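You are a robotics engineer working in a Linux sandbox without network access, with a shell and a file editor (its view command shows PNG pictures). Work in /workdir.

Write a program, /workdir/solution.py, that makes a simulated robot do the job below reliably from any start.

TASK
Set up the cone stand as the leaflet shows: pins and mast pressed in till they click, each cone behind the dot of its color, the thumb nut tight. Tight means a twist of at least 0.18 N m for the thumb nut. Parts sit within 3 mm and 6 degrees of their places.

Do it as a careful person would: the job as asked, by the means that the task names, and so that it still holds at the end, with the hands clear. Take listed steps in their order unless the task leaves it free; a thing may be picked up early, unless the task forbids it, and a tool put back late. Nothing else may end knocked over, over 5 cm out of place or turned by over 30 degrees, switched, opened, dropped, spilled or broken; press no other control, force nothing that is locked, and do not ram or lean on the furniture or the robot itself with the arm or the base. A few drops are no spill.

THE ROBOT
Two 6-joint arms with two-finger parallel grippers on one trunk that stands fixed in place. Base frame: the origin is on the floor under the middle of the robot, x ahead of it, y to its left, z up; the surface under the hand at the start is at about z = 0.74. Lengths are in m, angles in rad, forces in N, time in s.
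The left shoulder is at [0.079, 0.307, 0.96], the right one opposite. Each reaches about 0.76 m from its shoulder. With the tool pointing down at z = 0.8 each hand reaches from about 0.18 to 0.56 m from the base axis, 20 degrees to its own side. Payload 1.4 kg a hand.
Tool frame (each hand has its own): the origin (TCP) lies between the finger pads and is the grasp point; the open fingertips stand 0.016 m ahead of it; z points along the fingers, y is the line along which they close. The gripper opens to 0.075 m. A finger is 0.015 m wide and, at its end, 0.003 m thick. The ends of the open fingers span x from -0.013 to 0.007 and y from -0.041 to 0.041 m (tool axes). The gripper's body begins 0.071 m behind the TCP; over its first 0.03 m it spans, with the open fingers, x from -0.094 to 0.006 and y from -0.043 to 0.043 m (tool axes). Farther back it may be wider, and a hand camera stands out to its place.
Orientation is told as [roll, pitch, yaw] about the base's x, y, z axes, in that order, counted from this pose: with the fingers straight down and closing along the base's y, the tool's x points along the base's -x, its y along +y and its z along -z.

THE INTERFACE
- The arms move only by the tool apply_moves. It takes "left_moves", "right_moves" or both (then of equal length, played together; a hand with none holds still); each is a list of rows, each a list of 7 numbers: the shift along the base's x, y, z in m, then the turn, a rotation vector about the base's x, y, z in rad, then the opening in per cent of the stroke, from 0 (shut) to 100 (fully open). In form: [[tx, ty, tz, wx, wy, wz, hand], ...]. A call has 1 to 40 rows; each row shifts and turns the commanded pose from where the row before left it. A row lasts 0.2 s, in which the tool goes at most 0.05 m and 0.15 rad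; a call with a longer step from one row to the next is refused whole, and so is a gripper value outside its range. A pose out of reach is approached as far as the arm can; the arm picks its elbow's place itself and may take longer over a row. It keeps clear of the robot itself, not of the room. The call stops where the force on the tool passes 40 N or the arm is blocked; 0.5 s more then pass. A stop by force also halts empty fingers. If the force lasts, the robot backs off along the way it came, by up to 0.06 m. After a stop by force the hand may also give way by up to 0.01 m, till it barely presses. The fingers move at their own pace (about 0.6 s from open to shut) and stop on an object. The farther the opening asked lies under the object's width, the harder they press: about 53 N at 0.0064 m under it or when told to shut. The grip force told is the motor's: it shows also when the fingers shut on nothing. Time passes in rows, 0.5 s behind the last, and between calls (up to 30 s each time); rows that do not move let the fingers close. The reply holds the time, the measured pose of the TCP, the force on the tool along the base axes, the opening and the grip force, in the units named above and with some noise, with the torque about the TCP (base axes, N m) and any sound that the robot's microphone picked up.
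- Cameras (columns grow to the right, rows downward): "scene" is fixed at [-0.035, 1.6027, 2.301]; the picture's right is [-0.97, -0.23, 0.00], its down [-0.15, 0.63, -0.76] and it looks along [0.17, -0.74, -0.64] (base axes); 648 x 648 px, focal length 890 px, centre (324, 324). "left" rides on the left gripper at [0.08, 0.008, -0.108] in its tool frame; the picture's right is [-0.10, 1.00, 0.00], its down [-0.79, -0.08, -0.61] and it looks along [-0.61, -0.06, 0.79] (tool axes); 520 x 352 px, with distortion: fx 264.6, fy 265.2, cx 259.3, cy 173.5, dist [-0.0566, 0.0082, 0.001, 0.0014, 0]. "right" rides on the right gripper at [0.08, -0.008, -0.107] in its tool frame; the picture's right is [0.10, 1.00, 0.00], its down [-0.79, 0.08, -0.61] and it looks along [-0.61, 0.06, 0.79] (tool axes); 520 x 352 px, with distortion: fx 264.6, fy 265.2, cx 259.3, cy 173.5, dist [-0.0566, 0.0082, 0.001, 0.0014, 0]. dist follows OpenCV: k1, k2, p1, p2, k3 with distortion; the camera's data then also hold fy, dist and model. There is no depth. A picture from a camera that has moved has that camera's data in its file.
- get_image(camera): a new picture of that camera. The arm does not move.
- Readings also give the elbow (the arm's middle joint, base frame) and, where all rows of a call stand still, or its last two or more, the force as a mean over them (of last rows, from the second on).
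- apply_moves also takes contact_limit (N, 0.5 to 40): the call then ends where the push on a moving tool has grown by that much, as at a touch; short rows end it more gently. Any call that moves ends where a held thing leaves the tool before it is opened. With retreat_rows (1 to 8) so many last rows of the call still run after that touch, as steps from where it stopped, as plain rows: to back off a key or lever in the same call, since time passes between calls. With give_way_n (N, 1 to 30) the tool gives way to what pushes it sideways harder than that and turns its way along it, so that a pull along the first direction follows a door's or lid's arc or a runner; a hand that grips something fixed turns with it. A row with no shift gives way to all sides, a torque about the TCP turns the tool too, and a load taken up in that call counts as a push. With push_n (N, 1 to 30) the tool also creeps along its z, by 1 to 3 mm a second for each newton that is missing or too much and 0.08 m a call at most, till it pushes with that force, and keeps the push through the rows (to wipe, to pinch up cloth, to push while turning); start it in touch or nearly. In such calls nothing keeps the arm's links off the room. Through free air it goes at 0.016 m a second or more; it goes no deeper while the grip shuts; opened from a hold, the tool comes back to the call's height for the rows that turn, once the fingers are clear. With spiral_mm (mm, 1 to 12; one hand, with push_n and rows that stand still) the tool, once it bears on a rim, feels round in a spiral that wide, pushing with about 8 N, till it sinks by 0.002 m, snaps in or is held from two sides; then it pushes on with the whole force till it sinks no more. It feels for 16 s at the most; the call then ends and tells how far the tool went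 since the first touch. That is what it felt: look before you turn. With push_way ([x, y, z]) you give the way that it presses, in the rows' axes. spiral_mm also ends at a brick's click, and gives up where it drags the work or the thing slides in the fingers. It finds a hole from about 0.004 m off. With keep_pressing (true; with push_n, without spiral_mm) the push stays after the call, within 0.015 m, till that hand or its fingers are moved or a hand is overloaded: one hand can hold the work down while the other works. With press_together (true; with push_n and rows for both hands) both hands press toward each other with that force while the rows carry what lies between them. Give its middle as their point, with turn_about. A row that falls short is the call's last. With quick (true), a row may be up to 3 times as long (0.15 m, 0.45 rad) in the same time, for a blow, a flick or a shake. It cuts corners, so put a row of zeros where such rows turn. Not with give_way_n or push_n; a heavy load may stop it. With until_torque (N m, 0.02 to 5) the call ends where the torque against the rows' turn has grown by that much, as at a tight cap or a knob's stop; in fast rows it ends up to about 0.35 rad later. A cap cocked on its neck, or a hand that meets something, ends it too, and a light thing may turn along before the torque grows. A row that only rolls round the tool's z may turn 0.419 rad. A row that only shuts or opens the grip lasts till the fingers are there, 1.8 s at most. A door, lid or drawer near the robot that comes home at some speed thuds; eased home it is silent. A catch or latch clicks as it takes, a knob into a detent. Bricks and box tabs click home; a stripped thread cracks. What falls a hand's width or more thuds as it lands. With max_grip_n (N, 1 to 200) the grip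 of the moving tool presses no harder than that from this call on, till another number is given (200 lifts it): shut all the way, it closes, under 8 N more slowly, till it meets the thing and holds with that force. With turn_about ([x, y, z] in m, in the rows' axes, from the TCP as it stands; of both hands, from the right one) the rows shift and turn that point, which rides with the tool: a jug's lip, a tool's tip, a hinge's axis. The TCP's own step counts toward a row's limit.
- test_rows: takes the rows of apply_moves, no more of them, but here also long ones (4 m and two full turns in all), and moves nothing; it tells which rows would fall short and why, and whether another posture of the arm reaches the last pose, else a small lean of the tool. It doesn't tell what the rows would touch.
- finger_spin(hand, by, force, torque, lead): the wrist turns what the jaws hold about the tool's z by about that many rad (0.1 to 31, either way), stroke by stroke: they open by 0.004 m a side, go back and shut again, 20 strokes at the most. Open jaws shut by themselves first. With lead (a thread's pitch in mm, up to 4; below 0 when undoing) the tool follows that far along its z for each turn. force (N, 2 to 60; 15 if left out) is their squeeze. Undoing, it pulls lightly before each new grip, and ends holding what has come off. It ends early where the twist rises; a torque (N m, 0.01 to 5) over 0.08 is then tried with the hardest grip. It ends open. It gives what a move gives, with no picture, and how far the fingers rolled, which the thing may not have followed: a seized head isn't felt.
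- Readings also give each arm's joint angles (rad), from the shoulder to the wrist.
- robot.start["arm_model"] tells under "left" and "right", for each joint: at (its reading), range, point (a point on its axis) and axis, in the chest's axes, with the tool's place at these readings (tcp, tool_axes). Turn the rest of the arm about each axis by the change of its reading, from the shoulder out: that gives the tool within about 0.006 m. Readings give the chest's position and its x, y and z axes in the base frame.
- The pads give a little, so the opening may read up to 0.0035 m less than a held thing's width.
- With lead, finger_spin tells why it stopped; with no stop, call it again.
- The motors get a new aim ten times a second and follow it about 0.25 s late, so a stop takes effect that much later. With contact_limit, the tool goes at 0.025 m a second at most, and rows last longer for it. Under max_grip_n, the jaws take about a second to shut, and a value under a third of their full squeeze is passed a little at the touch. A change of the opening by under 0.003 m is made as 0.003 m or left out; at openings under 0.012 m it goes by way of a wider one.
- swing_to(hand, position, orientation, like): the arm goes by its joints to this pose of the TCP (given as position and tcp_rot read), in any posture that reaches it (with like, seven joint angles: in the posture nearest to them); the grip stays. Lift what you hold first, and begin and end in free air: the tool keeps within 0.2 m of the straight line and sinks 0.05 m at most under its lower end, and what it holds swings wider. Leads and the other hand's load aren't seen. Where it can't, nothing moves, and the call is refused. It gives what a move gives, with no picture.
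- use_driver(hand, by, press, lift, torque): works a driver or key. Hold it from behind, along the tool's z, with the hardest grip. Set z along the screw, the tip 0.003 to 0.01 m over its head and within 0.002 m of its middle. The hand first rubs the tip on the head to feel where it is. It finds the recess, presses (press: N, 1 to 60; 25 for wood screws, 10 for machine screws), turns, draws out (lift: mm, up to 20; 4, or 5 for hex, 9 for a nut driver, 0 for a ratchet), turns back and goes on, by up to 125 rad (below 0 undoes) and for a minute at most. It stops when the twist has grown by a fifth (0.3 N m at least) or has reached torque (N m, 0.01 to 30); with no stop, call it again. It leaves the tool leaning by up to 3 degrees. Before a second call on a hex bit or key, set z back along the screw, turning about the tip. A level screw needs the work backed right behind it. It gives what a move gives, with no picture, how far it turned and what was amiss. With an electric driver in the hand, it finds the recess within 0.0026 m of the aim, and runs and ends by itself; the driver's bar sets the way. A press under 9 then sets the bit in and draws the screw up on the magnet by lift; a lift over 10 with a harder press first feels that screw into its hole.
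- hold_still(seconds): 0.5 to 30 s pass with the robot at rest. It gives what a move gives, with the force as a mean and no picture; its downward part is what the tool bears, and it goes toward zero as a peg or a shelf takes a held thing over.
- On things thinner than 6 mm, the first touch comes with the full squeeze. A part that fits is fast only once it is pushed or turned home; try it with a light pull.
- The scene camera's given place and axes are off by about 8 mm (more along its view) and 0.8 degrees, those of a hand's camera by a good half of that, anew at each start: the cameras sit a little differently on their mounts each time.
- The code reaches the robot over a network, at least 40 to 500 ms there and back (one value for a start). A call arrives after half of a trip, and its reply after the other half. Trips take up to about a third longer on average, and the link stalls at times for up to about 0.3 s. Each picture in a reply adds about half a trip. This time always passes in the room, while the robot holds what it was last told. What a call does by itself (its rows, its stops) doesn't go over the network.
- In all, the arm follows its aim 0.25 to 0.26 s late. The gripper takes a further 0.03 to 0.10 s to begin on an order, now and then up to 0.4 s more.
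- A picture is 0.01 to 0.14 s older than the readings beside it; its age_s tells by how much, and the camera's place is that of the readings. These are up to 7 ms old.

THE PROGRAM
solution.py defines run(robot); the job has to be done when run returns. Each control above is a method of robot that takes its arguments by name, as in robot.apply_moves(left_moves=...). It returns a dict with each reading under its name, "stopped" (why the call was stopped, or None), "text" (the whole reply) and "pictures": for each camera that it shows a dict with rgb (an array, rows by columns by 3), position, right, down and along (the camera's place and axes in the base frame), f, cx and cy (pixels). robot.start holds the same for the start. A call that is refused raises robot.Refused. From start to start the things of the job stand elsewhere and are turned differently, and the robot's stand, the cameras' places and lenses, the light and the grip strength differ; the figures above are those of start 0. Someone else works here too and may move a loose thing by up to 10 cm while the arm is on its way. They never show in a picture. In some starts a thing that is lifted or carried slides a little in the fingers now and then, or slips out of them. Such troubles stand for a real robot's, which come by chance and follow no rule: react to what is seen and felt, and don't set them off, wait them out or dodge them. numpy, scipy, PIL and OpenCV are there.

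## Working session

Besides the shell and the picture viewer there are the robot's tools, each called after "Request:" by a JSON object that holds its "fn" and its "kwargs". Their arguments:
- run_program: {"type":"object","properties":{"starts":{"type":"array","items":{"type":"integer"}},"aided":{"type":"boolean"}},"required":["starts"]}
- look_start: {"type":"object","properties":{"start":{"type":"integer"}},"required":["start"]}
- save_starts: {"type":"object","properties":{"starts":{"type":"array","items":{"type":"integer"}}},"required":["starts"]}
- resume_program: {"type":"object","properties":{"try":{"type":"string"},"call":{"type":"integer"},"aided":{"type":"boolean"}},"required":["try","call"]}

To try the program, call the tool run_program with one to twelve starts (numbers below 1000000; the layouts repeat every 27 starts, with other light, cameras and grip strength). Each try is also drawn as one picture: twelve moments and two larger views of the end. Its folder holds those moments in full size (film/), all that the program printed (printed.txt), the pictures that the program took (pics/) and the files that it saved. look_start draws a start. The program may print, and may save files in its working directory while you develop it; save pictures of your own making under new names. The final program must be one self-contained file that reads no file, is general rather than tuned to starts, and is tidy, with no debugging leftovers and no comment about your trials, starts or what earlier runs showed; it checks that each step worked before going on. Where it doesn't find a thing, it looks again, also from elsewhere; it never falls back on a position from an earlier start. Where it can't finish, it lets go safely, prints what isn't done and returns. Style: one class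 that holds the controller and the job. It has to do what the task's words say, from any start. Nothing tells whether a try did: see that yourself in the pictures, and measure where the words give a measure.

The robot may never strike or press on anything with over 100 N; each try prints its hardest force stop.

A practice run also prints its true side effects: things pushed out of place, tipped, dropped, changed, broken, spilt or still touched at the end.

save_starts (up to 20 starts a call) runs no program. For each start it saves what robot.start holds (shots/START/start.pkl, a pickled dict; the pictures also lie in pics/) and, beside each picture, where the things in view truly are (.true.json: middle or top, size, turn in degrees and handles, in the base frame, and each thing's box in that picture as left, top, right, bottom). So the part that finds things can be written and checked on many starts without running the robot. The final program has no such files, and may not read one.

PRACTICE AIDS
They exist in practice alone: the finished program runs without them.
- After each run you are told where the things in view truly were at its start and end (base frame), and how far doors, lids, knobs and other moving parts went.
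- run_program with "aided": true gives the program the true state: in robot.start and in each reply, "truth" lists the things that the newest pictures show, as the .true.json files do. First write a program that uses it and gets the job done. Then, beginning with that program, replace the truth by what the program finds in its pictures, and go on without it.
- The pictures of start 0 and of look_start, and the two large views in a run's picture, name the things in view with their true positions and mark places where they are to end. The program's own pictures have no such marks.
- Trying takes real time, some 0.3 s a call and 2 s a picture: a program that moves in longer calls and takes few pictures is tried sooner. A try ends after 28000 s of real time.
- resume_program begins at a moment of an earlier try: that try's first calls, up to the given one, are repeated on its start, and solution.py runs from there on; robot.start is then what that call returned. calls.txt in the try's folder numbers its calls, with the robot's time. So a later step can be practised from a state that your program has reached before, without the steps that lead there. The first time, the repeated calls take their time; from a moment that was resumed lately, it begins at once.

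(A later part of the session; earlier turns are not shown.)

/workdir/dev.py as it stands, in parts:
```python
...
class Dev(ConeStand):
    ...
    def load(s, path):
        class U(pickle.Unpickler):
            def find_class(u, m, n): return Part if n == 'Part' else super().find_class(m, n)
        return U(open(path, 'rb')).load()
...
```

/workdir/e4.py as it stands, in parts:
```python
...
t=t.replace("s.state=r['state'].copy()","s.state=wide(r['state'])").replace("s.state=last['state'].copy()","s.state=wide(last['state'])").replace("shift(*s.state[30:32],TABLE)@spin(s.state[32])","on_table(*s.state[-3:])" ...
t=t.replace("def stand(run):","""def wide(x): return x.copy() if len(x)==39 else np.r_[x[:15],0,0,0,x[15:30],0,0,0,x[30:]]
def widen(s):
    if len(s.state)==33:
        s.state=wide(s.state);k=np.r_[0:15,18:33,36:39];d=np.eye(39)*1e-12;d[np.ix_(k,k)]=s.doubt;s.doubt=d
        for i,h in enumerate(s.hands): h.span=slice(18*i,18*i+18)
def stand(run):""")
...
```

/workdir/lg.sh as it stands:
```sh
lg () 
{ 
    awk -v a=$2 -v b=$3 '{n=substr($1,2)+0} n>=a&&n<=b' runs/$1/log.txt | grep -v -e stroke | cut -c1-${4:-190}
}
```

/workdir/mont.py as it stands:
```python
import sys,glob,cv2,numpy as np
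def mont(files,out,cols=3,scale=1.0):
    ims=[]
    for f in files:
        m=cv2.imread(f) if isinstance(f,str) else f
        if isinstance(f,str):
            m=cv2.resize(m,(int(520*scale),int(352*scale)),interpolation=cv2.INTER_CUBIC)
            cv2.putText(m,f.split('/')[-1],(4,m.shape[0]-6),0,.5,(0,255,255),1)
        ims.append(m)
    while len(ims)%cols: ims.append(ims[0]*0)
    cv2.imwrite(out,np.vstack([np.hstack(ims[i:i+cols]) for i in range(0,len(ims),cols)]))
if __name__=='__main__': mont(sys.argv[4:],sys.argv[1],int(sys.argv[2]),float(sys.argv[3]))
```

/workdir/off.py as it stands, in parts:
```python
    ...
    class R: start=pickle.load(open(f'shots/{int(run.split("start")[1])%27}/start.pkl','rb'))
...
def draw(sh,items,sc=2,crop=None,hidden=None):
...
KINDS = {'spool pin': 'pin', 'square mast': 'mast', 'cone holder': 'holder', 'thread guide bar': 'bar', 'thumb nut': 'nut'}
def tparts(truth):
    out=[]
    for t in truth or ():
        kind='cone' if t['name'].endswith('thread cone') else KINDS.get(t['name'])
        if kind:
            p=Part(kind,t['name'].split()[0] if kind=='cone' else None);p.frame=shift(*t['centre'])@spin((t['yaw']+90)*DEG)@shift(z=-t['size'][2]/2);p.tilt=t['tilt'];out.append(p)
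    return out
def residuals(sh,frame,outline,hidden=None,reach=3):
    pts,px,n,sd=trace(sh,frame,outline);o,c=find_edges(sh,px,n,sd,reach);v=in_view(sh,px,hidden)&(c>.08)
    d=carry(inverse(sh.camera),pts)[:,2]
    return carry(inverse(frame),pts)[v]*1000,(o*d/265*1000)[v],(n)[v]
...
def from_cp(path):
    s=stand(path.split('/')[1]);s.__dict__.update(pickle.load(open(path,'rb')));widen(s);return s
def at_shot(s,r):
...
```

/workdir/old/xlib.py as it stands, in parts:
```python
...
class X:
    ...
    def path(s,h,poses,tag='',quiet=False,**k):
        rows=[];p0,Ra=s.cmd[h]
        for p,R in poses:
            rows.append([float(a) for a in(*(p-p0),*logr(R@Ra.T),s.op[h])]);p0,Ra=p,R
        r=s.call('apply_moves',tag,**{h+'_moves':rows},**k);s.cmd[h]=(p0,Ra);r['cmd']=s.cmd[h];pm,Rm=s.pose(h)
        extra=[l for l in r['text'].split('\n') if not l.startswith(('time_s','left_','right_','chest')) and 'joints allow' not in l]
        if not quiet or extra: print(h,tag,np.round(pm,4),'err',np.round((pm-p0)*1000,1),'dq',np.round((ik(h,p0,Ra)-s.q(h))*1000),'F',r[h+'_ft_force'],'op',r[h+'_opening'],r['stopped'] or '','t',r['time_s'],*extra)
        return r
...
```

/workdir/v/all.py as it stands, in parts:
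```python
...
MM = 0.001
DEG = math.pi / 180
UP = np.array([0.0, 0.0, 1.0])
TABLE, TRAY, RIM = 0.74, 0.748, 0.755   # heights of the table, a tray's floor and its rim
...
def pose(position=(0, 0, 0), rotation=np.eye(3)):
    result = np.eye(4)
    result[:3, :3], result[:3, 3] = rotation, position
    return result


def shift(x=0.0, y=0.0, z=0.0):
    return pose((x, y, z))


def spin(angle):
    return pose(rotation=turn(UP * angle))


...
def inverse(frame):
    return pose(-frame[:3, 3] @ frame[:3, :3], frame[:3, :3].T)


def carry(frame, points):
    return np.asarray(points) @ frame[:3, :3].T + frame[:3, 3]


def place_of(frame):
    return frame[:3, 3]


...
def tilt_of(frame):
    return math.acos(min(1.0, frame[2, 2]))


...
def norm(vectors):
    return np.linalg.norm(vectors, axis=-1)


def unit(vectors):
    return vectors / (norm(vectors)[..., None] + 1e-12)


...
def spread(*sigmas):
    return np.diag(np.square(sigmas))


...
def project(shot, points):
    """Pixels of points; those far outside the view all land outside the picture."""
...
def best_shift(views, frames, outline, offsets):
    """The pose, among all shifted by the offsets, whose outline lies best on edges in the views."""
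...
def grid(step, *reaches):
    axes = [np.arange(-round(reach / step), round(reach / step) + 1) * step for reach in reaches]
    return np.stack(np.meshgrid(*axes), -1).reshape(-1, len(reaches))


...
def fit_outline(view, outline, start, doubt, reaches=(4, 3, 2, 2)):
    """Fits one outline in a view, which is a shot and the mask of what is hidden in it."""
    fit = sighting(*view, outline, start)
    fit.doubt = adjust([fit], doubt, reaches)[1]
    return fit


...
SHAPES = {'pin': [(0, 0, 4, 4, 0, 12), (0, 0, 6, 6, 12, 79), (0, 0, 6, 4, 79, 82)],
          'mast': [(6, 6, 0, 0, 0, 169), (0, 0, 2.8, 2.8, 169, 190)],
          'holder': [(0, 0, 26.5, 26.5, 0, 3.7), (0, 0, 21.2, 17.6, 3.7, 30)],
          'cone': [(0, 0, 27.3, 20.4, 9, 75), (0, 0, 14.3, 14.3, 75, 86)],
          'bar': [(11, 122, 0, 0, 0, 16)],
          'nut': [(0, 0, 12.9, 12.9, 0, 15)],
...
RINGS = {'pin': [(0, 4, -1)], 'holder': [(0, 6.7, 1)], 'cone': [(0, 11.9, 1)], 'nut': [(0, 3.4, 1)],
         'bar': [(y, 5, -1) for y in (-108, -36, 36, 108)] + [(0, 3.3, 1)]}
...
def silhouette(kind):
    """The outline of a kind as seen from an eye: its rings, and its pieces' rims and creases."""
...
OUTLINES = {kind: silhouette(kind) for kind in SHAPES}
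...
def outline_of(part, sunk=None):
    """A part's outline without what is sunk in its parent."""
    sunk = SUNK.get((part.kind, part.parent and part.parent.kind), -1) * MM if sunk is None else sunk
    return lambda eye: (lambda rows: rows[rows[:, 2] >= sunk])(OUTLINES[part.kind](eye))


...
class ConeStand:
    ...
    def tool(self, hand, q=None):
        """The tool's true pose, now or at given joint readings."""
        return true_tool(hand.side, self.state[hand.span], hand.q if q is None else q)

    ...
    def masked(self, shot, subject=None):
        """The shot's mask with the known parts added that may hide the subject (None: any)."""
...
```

```bash
cd /workdir && cat > vw.py <<'EOF'
from off import *
# vw.py "RUN:[calls] RUN:[calls]" scale radius z cols: held part (red, as believed before the measure) in the shots taken at these calls
sc=float(sys.argv[2]) if len(sys.argv)>2 else 1;rad=int(sys.argv[3]) if len(sys.argv)>3 else 0;z=float(sys.argv[4])/1000 if len(sys.argv)>4 else 0;ims=[]
for item in sys.argv[1].split():
  run,sel=item.split(':');sel=eval(sel);L=load(run)['shots'];s=from_cp(sorted(glob.glob(f'runs/{run}/cp_*'))[0])
  for r in L:
    if r['n'] not in sel: continue
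    sh=at_shot(s,r);items=[];c=carry(s.tool(sh.hand),(0,0,0));hid=None
    for p in s.parts:
        if p.hand:
            items.append((s.tool(p.hand)@p.grip,OUTLINES[p.kind],(0,0,255)));c=carry(items[-1][0],UP*z)
            if p.hand is not sh.hand: p.frame=items[-1][0];hid=s.masked(sh,p)
        elif p.frame is not None and carry(inverse(sh.camera),place_of(p.frame))[2]>.03 and p.kind in r['tag']:
            items.append((p.frame,outline_of(p),(0,255,0)))
            if rad and not any(q.hand for q in s.parts): c=carry(p.frame,UP*z)
    if os.environ.get('MASK'):
        hid=sh.hidden if hid is None else hid;e=(hid>0)&~(cv2.erode(hid,np.ones((3,3),np.uint8))>0);sh.rgb[e]=sh.rgb[e]//2+(127,127,0)
    m=draw(sh,items,sc,(*project(sh,c),rad) if rad else None,hid);cv2.putText(m,f"{run[9:]}:{r['n']} {r['hand']} {r['tag']}",(4,16),0,.5,(0,255,255),1);ims.append(m)
mont(ims,'v/a.png',int(sys.argv[5]) if len(sys.argv)>5 else 3)
EOF
MASK=1 python3 vw.py "028_start4:[231,232] 028_start7:[226,227] 028_start0:range(220,224) 028_start10:range(171,176)" 4 45 8 4
```

```text
(no output)
```

View /workdir/v/a.png

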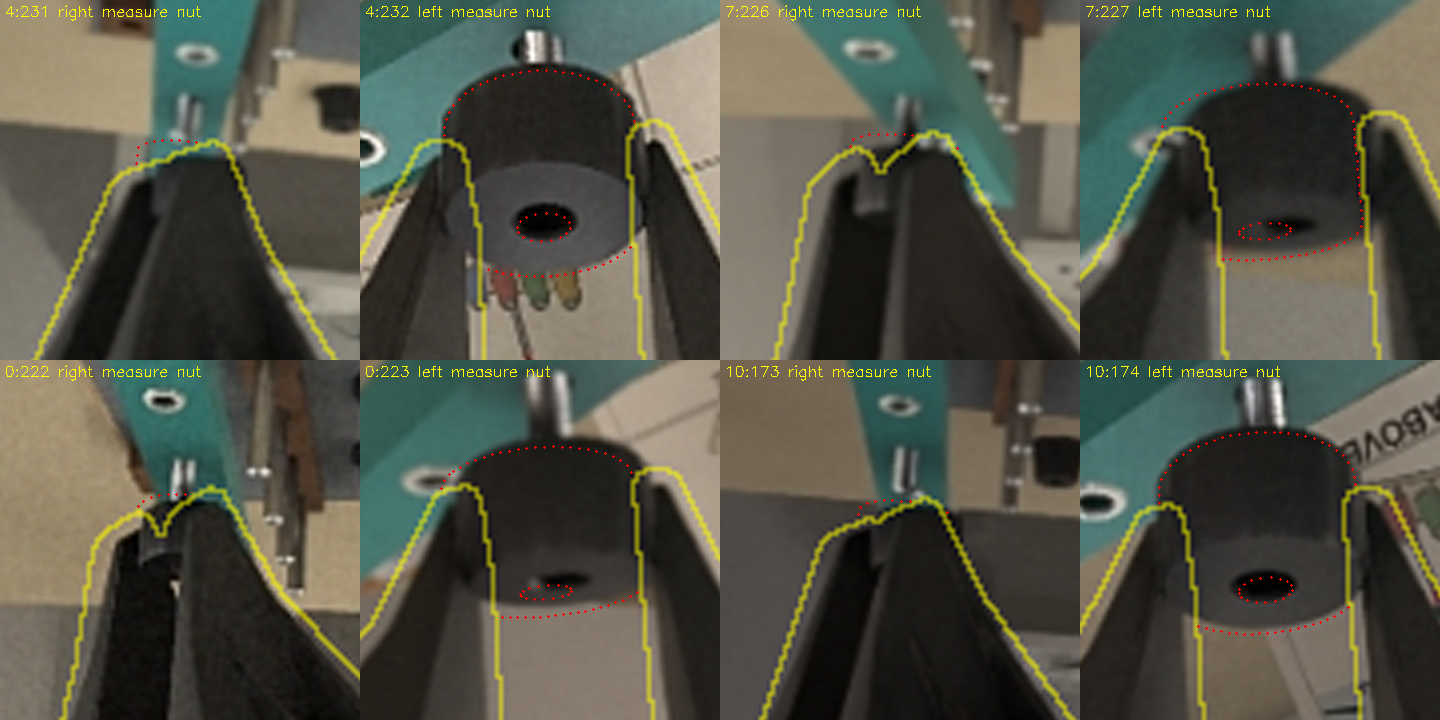

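```bash
cd /workdir && cat > t31.py <<'EOF'
from off import *
# residuals of a kind's outline at its true pose in sight shots
kind=sys.argv[1];ims=[];R=[]
for run in sorted(os.listdir('runs')):
  if not run.startswith(tuple(sys.argv[2].split(','))) or not glob.glob(f'runs/{run}/cp_*'): continue
  L=load(run)['shots'];s=from_cp(sorted(glob.glob(f'runs/{run}/cp_*'))[0]);bt=None;k=0
  for r in L:
    b=[t for t in r['truth'] or () if 'stand base' in t['name']]
    if b: bt=shift(*b[0]['centre'][:2],TABLE)@spin((b[0]['yaw']+90)*DEG)
    if r['tag']!='sight '+kind: continue
    sh=at_shot(s,r);P=[p for p in tparts(r['truth']) if p.kind==kind and p.tilt==0]
    if not P: continue
    G=s.base.frame@inverse(bt);p=min(P,key=lambda p:norm(place_of(G@p.frame)-place_of(s.tool(sh.hand))));f=G@p.frame
    if norm(place_of(f)-place_of(s.tool(sh.hand)))>.12: continue
    # fit only across the ray
    way=unit(carry(f,UP*.008)-place_of(sh.camera))@f[:3,:3];D=np.eye(6)*1e-10;D[:3,:3]=(np.eye(3)-np.outer(way,way))*.003**2+1e-9*np.eye(3)
    st=best_shift([(sh,sh.hidden)],[f],OUTLINES[kind],grid(.0007,.005,.005,0));d=place_of(st)-place_of(f);w=f[:3,:3]@way;st=pose(d-w*(d@w))@f
    fit=fit_outline((sh,sh.hidden),OUTLINES[kind],st,D)
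    free=fit_outline((sh,sh.hidden),OUTLINES[kind],fit.frame,spread(.005,.005,.005,.01,.01,.01))
    dist=norm(carry(f,UP*.008)-place_of(sh.camera))
    pts,o,n=residuals(sh,fit.frame,OUTLINES[kind],sh.hidden);R.append(np.c_[pts,o,np.full(len(o),dist)])
    k+=1
    print(run[2:],r['n'],f'{dist*1000:.0f} lat {norm(place_of(fit.frame)-place_of(f))*1000:.1f} share {fit.share:.2f} free along {(place_of(free.frame)-place_of(f))@w*1000:.1f} {free.share:.2f}',end=' |\n'[1+(k%3==0)])
    if k==2: ims.append(draw(sh,[(fit.frame,OUTLINES[kind],(0,0,255))],int(sys.argv[3]),(*project(sh,carry(fit.frame,UP*float(sys.argv[5])/1000)),int(sys.argv[4]))))
mont(ims[:8],'v/a.png',4);R=np.vstack(R);pickle.dump(R,open('v/res.pkl','wb'));print()
r=np.hypot(R[:,0],R[:,1]).round(0);z=(R[:,2]/5).round()*5
for key in sorted(set(zip(r,z))):
    m=(r==key[0])&(z==key[1])
    if m.sum()>15: print(key,m.sum(),f'{np.median(R[m,3]):.2f} sd {R[m,3].std():.2f}')
EOF
python3 t31.py nut 028 5 35 8
```

```text
8_start0 203 225 lat 2.1 share 0.90 free along 6.0 0.95|8_start0 205 170 lat 1.4 share 0.81 free along 10.0 0.91|8_start0 207 132 lat 1.5 share 0.64 free along 3.0 0.74
8_start0 244 221 lat 2.6 share 0.71 free along 4.9 0.84|8_start0 246 178 lat 3.4 share 0.66 free along 6.8 0.78|8_start0 248 141 lat 3.0 share 0.70 free along 5.2 0.68
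8_start0 355 230 lat 2.7 share 0.90 free along 5.7 0.90|8_start0 357 180 lat 3.4 share 0.79 free along 6.9 0.77|8_start0 359 143 lat 2.9 share 0.67 free along 7.4 0.77
8_start0 399 228 lat 2.8 share 0.87 free along 5.9 0.87|8_start0 401 179 lat 4.4 share 0.77 free along 6.9 0.83|8_start0 403 145 lat 2.0 share 0.68 free along 6.0 0.78
8_start1 198 229 lat 3.9 share 0.64 free along 5.6 0.68|8_start1 200 180 lat 4.3 share 0.58 free along 4.6 0.67|8_start1 202 149 lat 1.2 share 0.67 free along 3.1 0.66
8_start1 221 225 lat 3.3 share 0.92 free along 5.9 0.93|8_start1 223 172 lat 3.4 share 0.85 free along 7.0 0.92|8_start1 225 137 lat 2.3 share 0.73 free along 6.3 0.85
8_start1 343 230 lat 0.3 share 0.80 free along 5.9 0.82|8_start1 345 182 lat 1.1 share 0.81 free along 7.6 0.91|8_start1 347 149 lat 1.3 share 0.74 free along 5.6 0.80
8_start1 370 228 lat 0.3 share 0.84 free along 5.9 0.87|8_start1 372 181 lat 0.7 share 0.85 free along 8.1 0.91|8_start1 374 149 lat 1.5 share 0.66 free along 6.0 0.74
8_start10 154 218 lat 0.3 share 0.82 free along 7.6 0.90|8_start10 156 168 lat 1.0 share 0.81 free along 7.9 0.86|8_start10 158 132 lat 1.1 share 0.67 free along 6.6 0.79
8_start12 204 222 lat 1.7 share 0.86 free along 7.1 0.95|8_start12 206 170 lat 1.4 share 0.78 free along 7.5 0.86|8_start12 208 135 lat 1.8 share 0.80 free along 5.5 0.92
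8_start14 270 212 lat 2.4 share 0.85 free along 9.2 0.94|8_start14 272 166 lat 2.1 share 0.71 free along 8.7 0.94|8_start14 274 126 lat 3.3 share 0.61 free along 7.5 0.84
8_start14 291 222 lat 3.0 share 0.89 free along 6.9 0.95|8_start14 293 171 lat 4.0 share 0.77 free along 7.1 0.88|8_start14 295 135 lat 3.4 share 0.58 free along 6.2 0.64
8_start20 228 222 lat 2.1 share 0.48 free along 3.6 0.42|8_start20 242 220 lat 2.1 share 0.42 free along -0.4 0.34|8_start20 256 220 lat 1.6 share 0.70 free along 8.5 0.85
8_start20 258 172 lat 1.9 share 0.80 free along 8.3 0.92|8_start20 260 134 lat 2.4 share 0.74 free along 7.7 0.86|8_start20 292 233 lat 2.0 share 0.80 free along 3.5 0.80
8_start20 294 190 lat 3.2 share 0.64 free along 4.2 0.67|8_start20 296 154 lat 2.6 share 0.60 free along 3.3 0.65|8_start4 207 219 lat 3.4 share 0.78 free along 8.2 0.89|8_start4 209 171 lat 2.9 share 0.68 free along 9.3 0.90|8_start4 211 133 lat 5.1 share 0.61 free along 8.9 0.73
8_start7 203 222 lat 1.2 share 0.92 free along 7.3 1.00|8_start7 205 167 lat 2.0 share 0.80 free along 9.0 0.94|8_start7 207 134 lat 2.8 share 0.46 free along 8.0 0.54
8_start7 270 216 lat 0.8 share 0.80 free along 5.8 0.87|8_start7 285 214 lat 1.0 share 0.79 free along 6.1 0.85|8_start7 287 171 lat 2.0 share 0.70 free along 6.2 0.81
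8_start7 289 134 lat 0.6 share 0.70 free along 6.3 0.79|8_start8 186 223 lat 5.0 share 0.95 free along 3.8 0.95|8_start8 188 176 lat 4.8 share 0.84 free along 0.9 0.91|8_start8 190 139 lat 4.3 share 0.70 free along -1.0 0.74

(np.float64(3.0), np.float64(15.0)) 723 -0.07 sd 0.56
(np.float64(13.0), np.float64(0.0)) 1459 -0.60 sd 0.51
(np.float64(13.0), np.float64(5.0)) 320 -0.16 sd 0.30
(np.float64(13.0), np.float64(10.0)) 327 -0.03 sd 0.29
(np.float64(13.0), np.float64(15.0)) 1469 -0.51 sd 0.59
```

View /workdir/v/a.png

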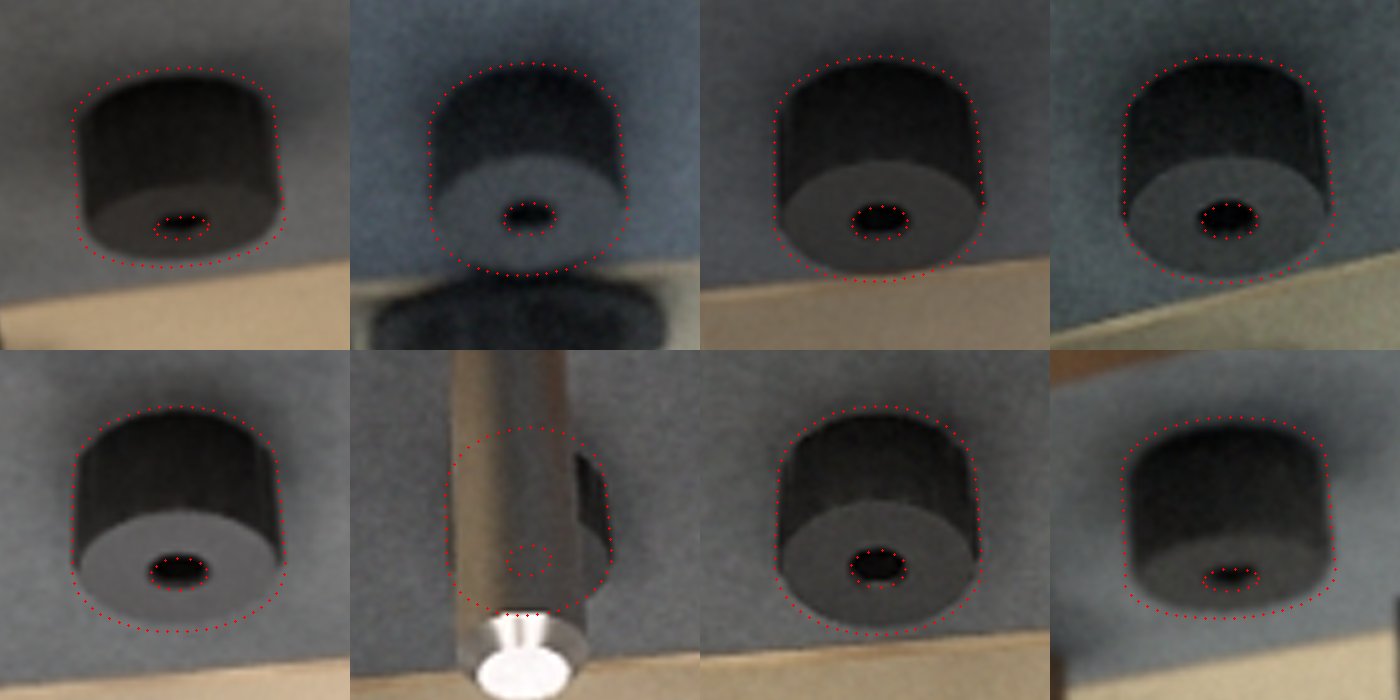

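```bash
cd /workdir && cat > t32.py <<'EOF'
from off import *
# collect sight shots with true poses for a kind; then try models
def collect(kind,prefixes,most=60):
  out=[]
  for run in sorted(os.listdir('runs')):
    if not run.startswith(prefixes) or not glob.glob(f'runs/{run}/cp_*') or not (glob.glob(f'runs/{run}/jpegs*') or glob.glob(f'runs/{run}/pics/*')): continue
    L=load(run)['shots'];s=from_cp(sorted(glob.glob(f'runs/{run}/cp_*'))[0]);bt=None;k=0
    for r in L:
      b=[t for t in r['truth'] or () if 'stand base' in t['name']]
      if b: bt=shift(*b[0]['centre'][:2],TABLE)@spin((b[0]['yaw']+90)*DEG)
      if r['tag']!='sight '+kind or k>=6: continue
      P=[p for p in tparts(r['truth']) if p.kind==kind and p.tilt==0]
      if not P: continue
      sh=at_shot(s,r);G=s.base.frame@inverse(bt);p=min(P,key=lambda p:norm(place_of(G@p.frame)-place_of(s.tool(sh.hand))));f=G@p.frame
      if norm(place_of(f)-place_of(s.tool(sh.hand)))>.13: continue
      w=unit(carry(f,UP*.008)-place_of(sh.camera))
      st=best_shift([(sh,sh.hidden)],[f],OUTLINES[kind],grid(.0007,.005,.005,0));d=place_of(st)-place_of(f);st=pose(d-w*(d@w))@f
      sh.rgb=None;out.append((sh,st,w,run));k+=1
  return out[:most]
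def test(kind,data,shape=None,rings=None):
    if shape: SHAPES[kind]=shape
    if rings is not None: RINGS[kind]=rings
    o=silhouette(kind);res=[]
    for sh,st,w,run in data:
        fit=fit_outline((sh,sh.hidden),o,st,spread(.01,.01,.01,.02,.02,.01),(5,4,3,2,2))
        res.append(((place_of(fit.frame)-place_of(st))@w*1000,fit.share,norm(place_of(st)-place_of(sh.camera))*1000,tilt_of(fit.frame)/DEG))
    res=np.array(res);ok=res[:,1]>.55
    print(shape,rings,f'share {res[:,1].mean():.2f} tilt {res[ok,3].mean():.1f}',*[f'| {np.median(res[m,0]):.1f} sd {res[m,0].std():.1f}' for a,b in((0,160),(160,205),(205,300)) for m in[ok&(res[:,2]>a)&(res[:,2]<b)]])
if __name__=='__main__':
  D=collect('nut',('028',))
  for r in (12.9,12.4,12.1): 
    for h in (15,14.3): test('nut',D,[(0,0,r,r,0,h)],[(0,3.4,1)])
  test('nut',D,[(0,0,12.2,12.2,0,15)],[(0,3.1,1)])
  test('nut',D,[(0,0,12.0,12.0,0,15),(0,0,12.8,12.8,1.5,13.5)],[(0,3.2,1)])
EOF
python3 t32.py; ls runs/ | cut -c1-3 | uniq | tr '\n' ' '; ls runs/02[456]*/jpegs0.pkl | wc -l
```

```text
[(0, 0, 12.9, 12.9, 0, 15)] [(0, 3.4, 1)] share 0.82 tilt 0.5 | 6.7 sd 2.9 | 8.3 sd 2.7 | 10.2 sd 2.5
[(0, 0, 12.9, 12.9, 0, 14.3)] [(0, 3.4, 1)] share 0.87 tilt 0.5 | 3.4 sd 2.9 | 4.4 sd 2.5 | 5.9 sd 2.5
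[(0, 0, 12.4, 12.4, 0, 15)] [(0, 3.4, 1)] share 0.76 tilt 0.6 | 3.9 sd 2.7 | 4.2 sd 3.6 | 4.0 sd 2.7
[(0, 0, 12.4, 12.4, 0, 14.3)] [(0, 3.4, 1)] share 0.83 tilt 0.5 | 0.1 sd 2.7 | -0.2 sd 2.6 | 0.1 sd 2.5
[(0, 0, 12.1, 12.1, 0, 15)] [(0, 3.4, 1)] share 0.71 tilt 0.5 | 2.3 sd 2.8 | 2.1 sd 4.3 | 0.7 sd 2.7
[(0, 0, 12.1, 12.1, 0, 14.3)] [(0, 3.4, 1)] share 0.79 tilt 0.5 | -1.8 sd 2.7 | -2.2 sd 3.0 | -4.0 sd 2.4
[(0, 0, 12.2, 12.2, 0, 15)] [(0, 3.1, 1)] share 0.74 tilt 0.5 | 3.7 sd 2.7 | 4.9 sd 3.5 | 4.9 sd 2.5
[(0, 0, 12.0, 12.0, 0, 15), (0, 0, 12.8, 12.8, 1.5, 13.5)] [(0, 3.2, 1)] share 0.84 tilt 0.7 | -4.6 sd 4.5 | -2.7 sd 3.1 | -2.1 sd 2.9
003 004 005 006 007 008 009 010 011 012 013 014 015 016 017 018 019 020 021 022 023 024 025 026 027 028 0ls: cannot access 'runs/02[456]*/jpegs0.pkl': No such file or directory
```

```bash
cd /workdir && cat > t33.py <<'EOF'
from t32 import *
D=collect('nut',('028',))
for r,lo,h,ring in ((12.7,0,14,3.2),(12.7,0,13.5,3.2),(12.7,.5,14,3.2),(12.7,.8,14.5,3.2),(12.5,0,14,3.0),(12.5,0,13.6,3.3),(12.9,0,13.5,3.2)): test('nut',D,[(0,0,r,r,lo,h)],[(0,ring,1)])
for a,b,lo,hi,h in ((12,13,1,13,14),(12,13,2,12,14),(12.2,13,1,13.5,14.5),(12.3,13,1.5,13,14.5)): test('nut',D,[(0,0,b,b,lo,hi),(0,0,a,a,0,h)],[(0,3.2,1)])
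EOF
python3 t33.py; ls runs/024_start0 runs/026* | head -40
```

```text
[(0, 0, 12.7, 12.7, 0, 14)] [(0, 3.2, 1)] share 0.87 tilt 0.5 | 1.5 sd 3.0 | 2.3 sd 2.5 | 3.5 sd 2.7
[(0, 0, 12.7, 12.7, 0, 13.5)] [(0, 3.2, 1)] share 0.88 tilt 0.5 | -1.0 sd 3.5 | -0.3 sd 2.5 | 0.3 sd 2.8
[(0, 0, 12.7, 12.7, 0.5, 14)] [(0, 3.2, 1)] share 0.88 tilt 0.5 | -0.7 sd 3.5 | -0.1 sd 2.6 | 0.6 sd 2.7
[(0, 0, 12.7, 12.7, 0.8, 14.5)] [(0, 3.2, 1)] share 0.87 tilt 0.5 | 0.5 sd 3.3 | 1.2 sd 2.4 | 2.1 sd 2.6
[(0, 0, 12.5, 12.5, 0, 14)] [(0, 3.0, 1)] share 0.86 tilt 0.5 | 0.5 sd 2.9 | 1.6 sd 2.5 | 3.1 sd 2.6
[(0, 0, 12.5, 12.5, 0, 13.6)] [(0, 3.3, 1)] share 0.88 tilt 0.5 | -2.1 sd 3.2 | -2.9 sd 2.5 | -2.3 sd 2.6
[(0, 0, 12.9, 12.9, 0, 13.5)] [(0, 3.2, 1)] share 0.87 tilt 0.5 | 0.4 sd 3.6 | 1.8 sd 2.6 | 2.7 sd 2.7
[(0, 0, 13, 13, 1, 13), (0, 0, 12, 12, 0, 14)] [(0, 3.2, 1)] share 0.90 tilt 0.3 | 2.3 sd 4.4 | 2.5 sd 2.7 | 2.7 sd 3.2
[(0, 0, 13, 13, 2, 12), (0, 0, 12, 12, 0, 14)] [(0, 3.2, 1)] share 0.87 tilt 0.8 | -1.5 sd 4.4 | -2.1 sd 3.5 | 0.9 sd 3.2
[(0, 0, 13, 13, 1, 13.5), (0, 0, 12.2, 12.2, 0, 14.5)] [(0, 3.2, 1)] share 0.91 tilt 0.4 | 4.3 sd 3.9 | 3.1 sd 2.8 | 2.6 sd 3.0
[(0, 0, 13, 13, 1.5, 13), (0, 0, 12.3, 12.3, 0, 14.5)] [(0, 3.2, 1)] share 0.89 tilt 0.5 | 2.5 sd 3.4 | 2.7 sd 2.8 | 2.9 sd 3.2
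runs/024_start0:
calls.txt
cp_01_pin.pkl
cp_02_pin.pkl
cp_03_pin.pkl
cp_04_pin.pkl
cp_05_holder.pkl
cp_06_holder.pkl
cp_07_holder.pkl
cp_08_holder.pkl
cp_09_cone.pkl
cp_10_cone.pkl
cp_11_cone.pkl
cp_12_cone.pkl
film.png
log.pkl
log.txt
printed.txt
solution.py

runs/026_start6:
calls.txt
film.png
printed.txt
rows.pkl
solution.py
```

```bash
cd /workdir && . lg.sh; lg 028_start16 65 90 200; python3 shots.py 028_start16 "30:42" 4 0.7
```

```text
[65 t144] base [429.3  13.  740. ] yaw 0.0 tilt 0.0 ['yellow', 'green', 'red', 'blue']
[65 t144]   base  [429.3  13.  740. ] yaw 0.0 tilt 0.0
[65 t144]   socket  [472.3  13.  761. ] yaw 0.0 tilt 0.0
[65 t144]   rack  [433.8 334.5 748.2] yaw -0.2 tilt 0.1
[65 t144]   block  [513.9 364.2 748.2] yaw -0.2 tilt 0.1
[65 t144]   pin  [434.2 424.5 752. ] yaw -0.2 tilt 0.1
[65 t144]   pin  [433.9 364.5 752.1] yaw -0.2 tilt 0.1
[65 t144]   pin  [433.7 304.5 752.3] yaw -0.2 tilt 0.1
[65 t144]   pin  [433.5 244.5 752.4] yaw -0.2 tilt 0.1
[65 t144]   mast  [513.9 364.2 748.2] yaw -0.2 tilt 0.1
[65 t144]   cone yellow [ 510.9 -369.7  749. ] yaw -89.3 tilt 0.9
[65 t144]   cone green [ 433.2 -220.1  745.9] yaw -89.8 tilt 0.6
[65 t144]   cone red [ 413.4 -353.5  747.6] yaw -89.3 tilt 0.5
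[65 t144]   cone blue [ 522.3 -267.6  747.1] yaw -89.8 tilt 0.5
[65 t144]   bar  [ 260.  -173.5  740.9] yaw -0.6 tilt 1.1
[65 t144]   holder  [355.  512.7 744.8] yaw -90.3 tilt 1.1
[65 t144]   holder  [233.   81.7 741.6] yaw -90.1 tilt 0.3
[65 t144]   holder  [560.  184.9 743.5] yaw -90.4 tilt 10.7
[65 t144]   holder  [613.6 403.9 743.5] yaw -90.0 tilt 0.4
[65 t144]   nut  [511.9 263.8 744. ] yaw -90.3 tilt 1.9
[65 t144] checkpoint 01_mast call 65 cpu 19
[65 t144] GRASP mast  left az 0 lean 25 follow 1 roll 0 ease 0.87 [513.9 364.2 748.2] yaw -0.2 tilt 0.1
[68 t152]   fit sight mast 0.90 d [-0.4  1.2 -0.9] z 747.4 tilt 0.4
[70 t154]   fit sight mast 0.82 d [ 1.9 -1.   0.5] z 747.9 tilt 0.5
[72 t156]   fit sight mast 0.92 d [-5.  -0.   1.2] z 749.1 tilt 1.0
[75 t162]   shut 11.2
[76 t163]     draw 0 [-0.3 -0.5  7.2] [-0.   0.2 -0.1]
[77 t164]     draw 0 [-0.3  0.5 14.1] [-0.1  0.1  0.1]
[78 t166]     draw 0 [-0.4 -0.1 21.6] [-0.   0.3 -0. ]
[79 t167]     draw 0 [-0.8 -0.6 29.8] [-0.   0.2 -0.1]
[81 t168] measure mast [0.82] marks 0/0 grip [ 0.7  1.7 -0.5  0.6 -0.3 -0.1]
[81 t168] DELIVER mast base [472.3  13.  761. ] yaw 0.0 tilt 0.0
[82 t173]    >> heard: thud | stopped in row 13 (left hand): the arm was blocked; the commanded pose is now the measured one
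[82 t173] TROUBLE RuntimeError('the left arm was stopped (stopped in row 13 (left hand): the arm was blocked; the commanded pose is now the measured one)') ['fit_next:2163', 'deliver:2312', 'deliver:1
[82 t173] recover
[85 t176]    >> heard: thud
[88 t185] DELIVER mast base [472.3  12.9 761. ] yaw 0.0 tilt 0.0
131
```

View /workdir/runs/028_start16/film.png

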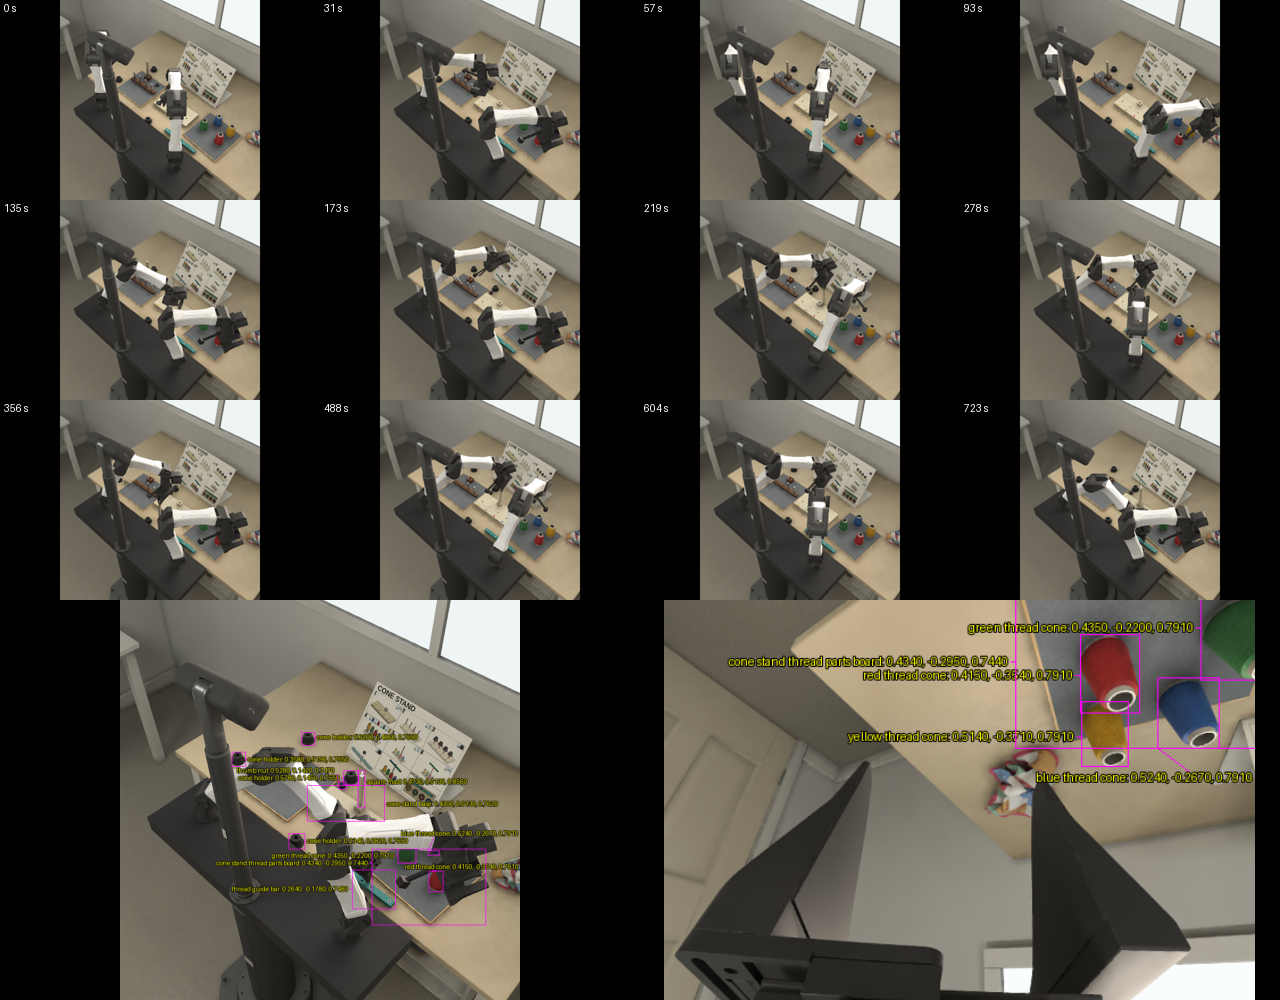

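```bash
cd /workdir && python3 - <<'EOF'
from off import *
L=load('028_start16')
for r in L['shots']:
    if 66<=r['n']<=92:
        print(r['n'],r['hand'],r['tag'],[(t['name'][-8:],t['centre'],t['tilt']) for t in r['truth'] if t['name'] in('square mast','cone stand pin parts board','thumb nut')])
for n,name,d in L['calls']:
    if 78<=n<=85 and 'left_position' in d: print(n,d['left_position'],d['left_tcp_rot'],d['left_ft_force'],d['left_opening'])
EOF
python3 vw.py "028_start16:[68,70,72,81,87,90,91]" 1 0 0 3
```

```text
68 left sight mast [('are mast', [0.516, 0.365, 0.843], 0), ('humb nut', [0.511, 0.265, 0.755], 0)]
70 left sight mast [('are mast', [0.516, 0.365, 0.843], 0), ('humb nut', [0.511, 0.265, 0.755], 0)]
72 left sight mast [('are mast', [0.516, 0.365, 0.843], 0), ('humb nut', [0.511, 0.265, 0.755], 0)]
81 left measure mast [('are mast', [0.515, 0.365, 0.858], 0), ('humb nut', [0.511, 0.265, 0.755], 0)]
88 right high_view recover [('are mast', [0.25, 0.433, 0.952], 6), ('humb nut', [0.528, 0.142, 0.747], 0)]
78 [0.5128, 0.3654, 0.9146] [-0.009, -0.471, -0.035] [0.2, 1.0, -3.1] 0.0112
79 [0.5122, 0.3649, 0.9224] [-0.007, -0.471, -0.035] [-1.0, 1.0, -6.1] 0.0123
80 [0.5117, 0.3669, 0.9349] [-0.009, -0.47, -0.032] [0.2, -0.6, -3.7] 0.0115
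82 [0.4804, 0.1419, 1.0056] [0.63, -0.454, -0.297] [3.0, -2.0, 1.1] 0.0115
83 [0.4813, 0.1331, 1.0006] [0.562, -0.469, -0.26] [0.3, -0.3, 0.6] 0.0115
84 [0.4814, 0.1331, 1.0005] [0.562, -0.469, -0.26] [-0.3, 0.2, -0.5] 0.0115
85 [0.4814, 0.1331, 1.0005] [0.562, -0.469, -0.26] [-0.8, 0.1, 0.3] 0.0115
```

View /workdir/v/a.png

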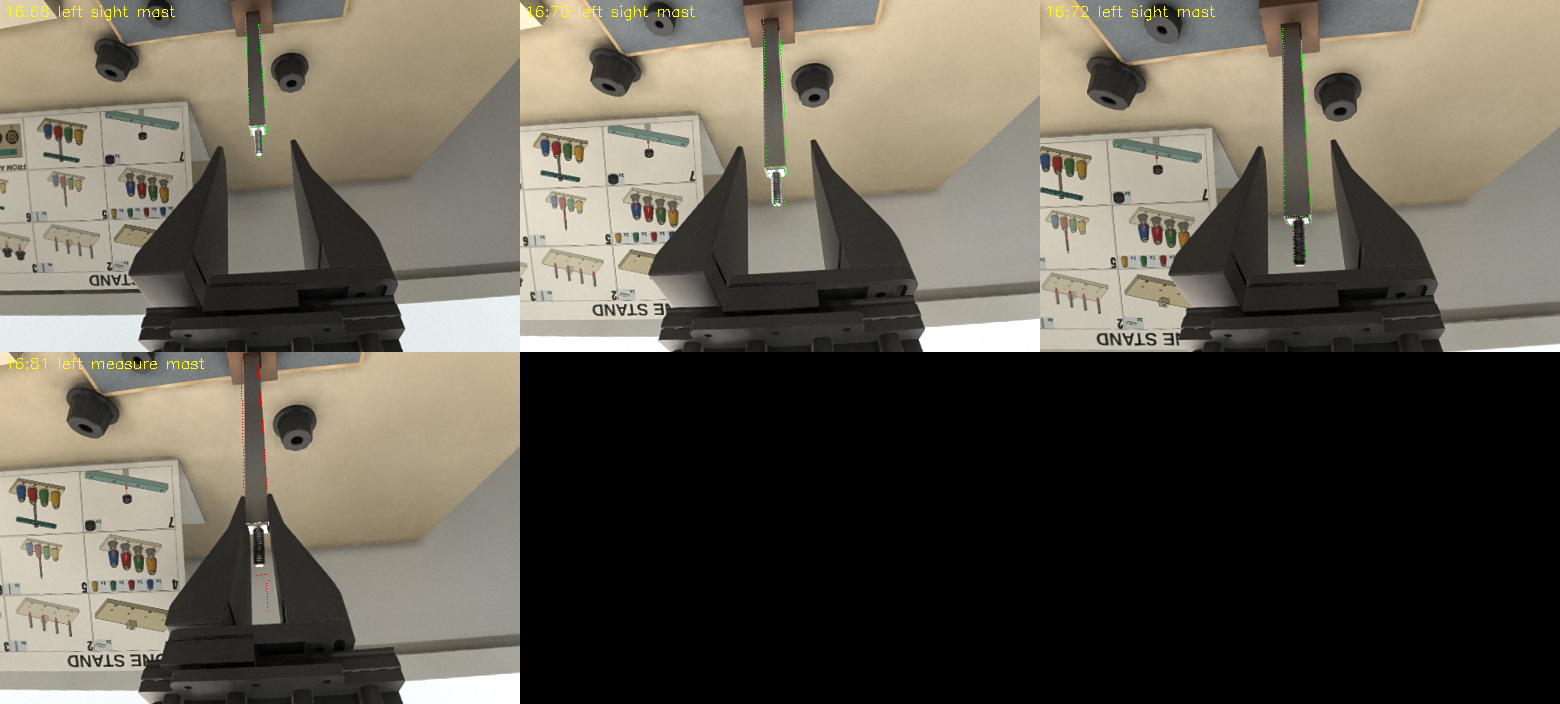

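```bash
cd /workdir && grep -H -e "left the" -e thud runs/0[12]*/log.txt | grep -v -e 028_ | cut -c6-150 | head -30; cat > t34.py <<'EOF'
from off import *
# true position of a held part in the tool frame over the measures: jumps = slips
for run in sorted(os.listdir('runs')):
  if not run.startswith(tuple(sys.argv[1].split(','))) or not glob.glob(f'runs/{run}/cp_*') or not os.path.exists(f'runs/{run}/log.pkl'): continue
  L=pickle.load(open(f'runs/{run}/log.pkl','rb'))['shots'];bt=None;prev=None;out=[];n=0
  for r in L:
    b=[t for t in r['truth'] or () if 'stand base' in t['name']]
    if b: bt=shift(*b[0]['centre'][:2],TABLE)@spin((b[0]['yaw']+90)*DEG)
    if 'parts' not in r: continue
    held=[p for p in r['parts'] if p['hand']]
    if not held: prev=None;continue
    p=held[0]
    if p['hand']!=r['hand'] or not r['tag'].startswith('measure'): continue
    c=[t for t in r['truth'] if ('cone' if t['name'].endswith('thread cone') else KINDS.get(t['name']))==p['kind']]
    if not c: continue
    G=r['parts'][0]['frame']@inverse(bt);mid=carry(r['tool']@p['grip'],UP*SHAPES[p['kind']][-1][-1]*MM/2)
    t=min(c,key=lambda t:norm(carry(G,t['centre'])-mid));true=carry(inverse(r['tool']),carry(G,t['centre']))
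    if prev is None: prev=carry(p['grip'],UP*SHAPES[p['kind']][-1][-1]*MM/2);first=True;n+=1
    d=r['tool'][:3,:3]@(true-prev)*1000
    if norm(d)>(9 if first else 5): out.append(f"{p['kind']}@{r['n']}{'F'*first} {d.round()}")
    prev=true;first=False
  print(run,n,*out[:9])
EOF
python3 t34.py 019,02
```

```text
024_start10/log.txt:[982 t1797]    >> heard: thud
024_start14/log.txt:[88 t153]    >> heard: thud
024_start16/log.txt:[608 t1137]    >> heard: thud
027_start12/log.txt:[138 t242]    >> heard: thud
027_start14/log.txt:[142 t220]    >> heard: thud, thud, thud, thud | stopped in row 14 (left hand): the held thing left the tool; the commanded p
027_start14/log.txt:[142 t220] TROUBLE RuntimeError('the mast has left the fingers') ['fit_next:2094', 'deliver:2242', 'deliver:1805', 'travel:11
027_start20/log.txt:[121 t233]    >> heard: thud, thud
019_start1 1
019_start2 13 cone@472 [-3. -2. -3.]
023_start1 0
023_start10 3
023_start13 1
023_start2 5
024_start0 12 pin@147 [ 2. -4. -1.] pin@210 [ 1. -5. -1.] pin@252 [ 3. -2.  5.] holder@464 [4. 1. 8.]
024_start1 2
024_start10 16 pin@80 [10. -4. -1.] pin@118 [ 3. -4. -1.] holder@236 [-4. -4.  3.] holder@298 [4. 3. 5.] holder@328F [-1. -5. -9.] holder@332 [0. 4. 4.] cone@366 [-4. -6. -2.] cone@436 [-2. -5. -4.] cone@469 [-0. -2. -5.]
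024_start12 14 pin@120 [-5. -1. -2.] cone@417 [ 2.  6. -3.] cone@445 [-2.  3. -9.] cone@473 [-1.  6. -2.] cone@502 [-3.  4. -3.] mast@697 [8. 2. 0.]
024_start13 8
024_start14 1 bar@84 [ 1. -6. -2.]
024_start16 13
024_start2 15 bar@630 [-4. -4.  5.] bar@830 [ 1. -0.  5.] bar@836 [-2.  0. -6.] bar@850 [3. 3. 4.] bar@881 [1. 2. 5.] bar@888 [-2. -2. -5.] bar@949 [2. 3. 4.] bar@1007 [-2. -3. -5.] bar@1055 [2. 4. 5.]
024_start7 6 pin@101 [ 1. -5. -1.] holder@240F [-15.   1.  -0.] holder@244 [ 2. -6.  1.] holder@286F [-11.  -4.  -1.] holder@290 [-1. -7.  2.]
024_start8 3 pin@82 [ 4. -4.  0.] pin@121 [ 2. -6.  1.] pin@154 [ 16.  65. -40.] pin@161 [ -94. -121.   37.] pin@253F [-114.  -67.   -2.] pin@257 [ 120. -119.  -44.] pin@269 [ -4. 146.   6.] pin@275 [ 2. -5. 30.] pin@362 [ 9.  1. -0.]
027_start0 3
027_start1 3
027_start10 1 mast@76F [-11.   2.   3.]
027_start12 2 mast@121 [ 87. 120.   3.] mast@131 [-102. -101.   53.] mast@137 [-31.  -2.  22.] mast@142 [ 14.   3. -11.] mast@158 [  3. -26.  -5.]
027_start14 3 mast@141F [-11.   1.  -2.]
027_start16 3 bar@224 [-2. -1. -5.]
027_start2 3 bar@142 [-3. -1.  7.] nut@178F [-7.  4.  5.]
027_start20 2 holder@78 [ 1. -3.  4.] mast@127 [ 8. 37.  1.] mast@144 [ 12. -34.  18.]
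027_start7 2 mast@171 [3. 4. 2.]
027_start8 4 bar@148 [-4. -4. -0.] bar@226 [ 1. -2.  5.]
028_start0 4
028_start1 4 nut@209 [ 1.  5. -3.]
028_start10 3
028_start12 4 bar@172 [ 3. -4. -7.]
028_start14 8 holder@123 [-2. -3.  5.] nut@278F [-6.  4.  5.]
028_start16 2 mast@81F [  4.   1. -28.] mast@137 [20. -6. -0.] mast@148 [-0. 12. -2.]
028_start20 4 holder@78 [ 2. -4.  4.]
028_start3 1
028_start4 4 mast@84F [-9.  1.  6.] bar@146 [-6. -5.  7.] nut@216F [-5.  5.  7.]
028_start6 1
028_start7 4
028_start8 3 bar@163 [6. 4. 2.] bar@178 [ 4. -1.  4.] nut@200 [-4.  7.  2.]
```

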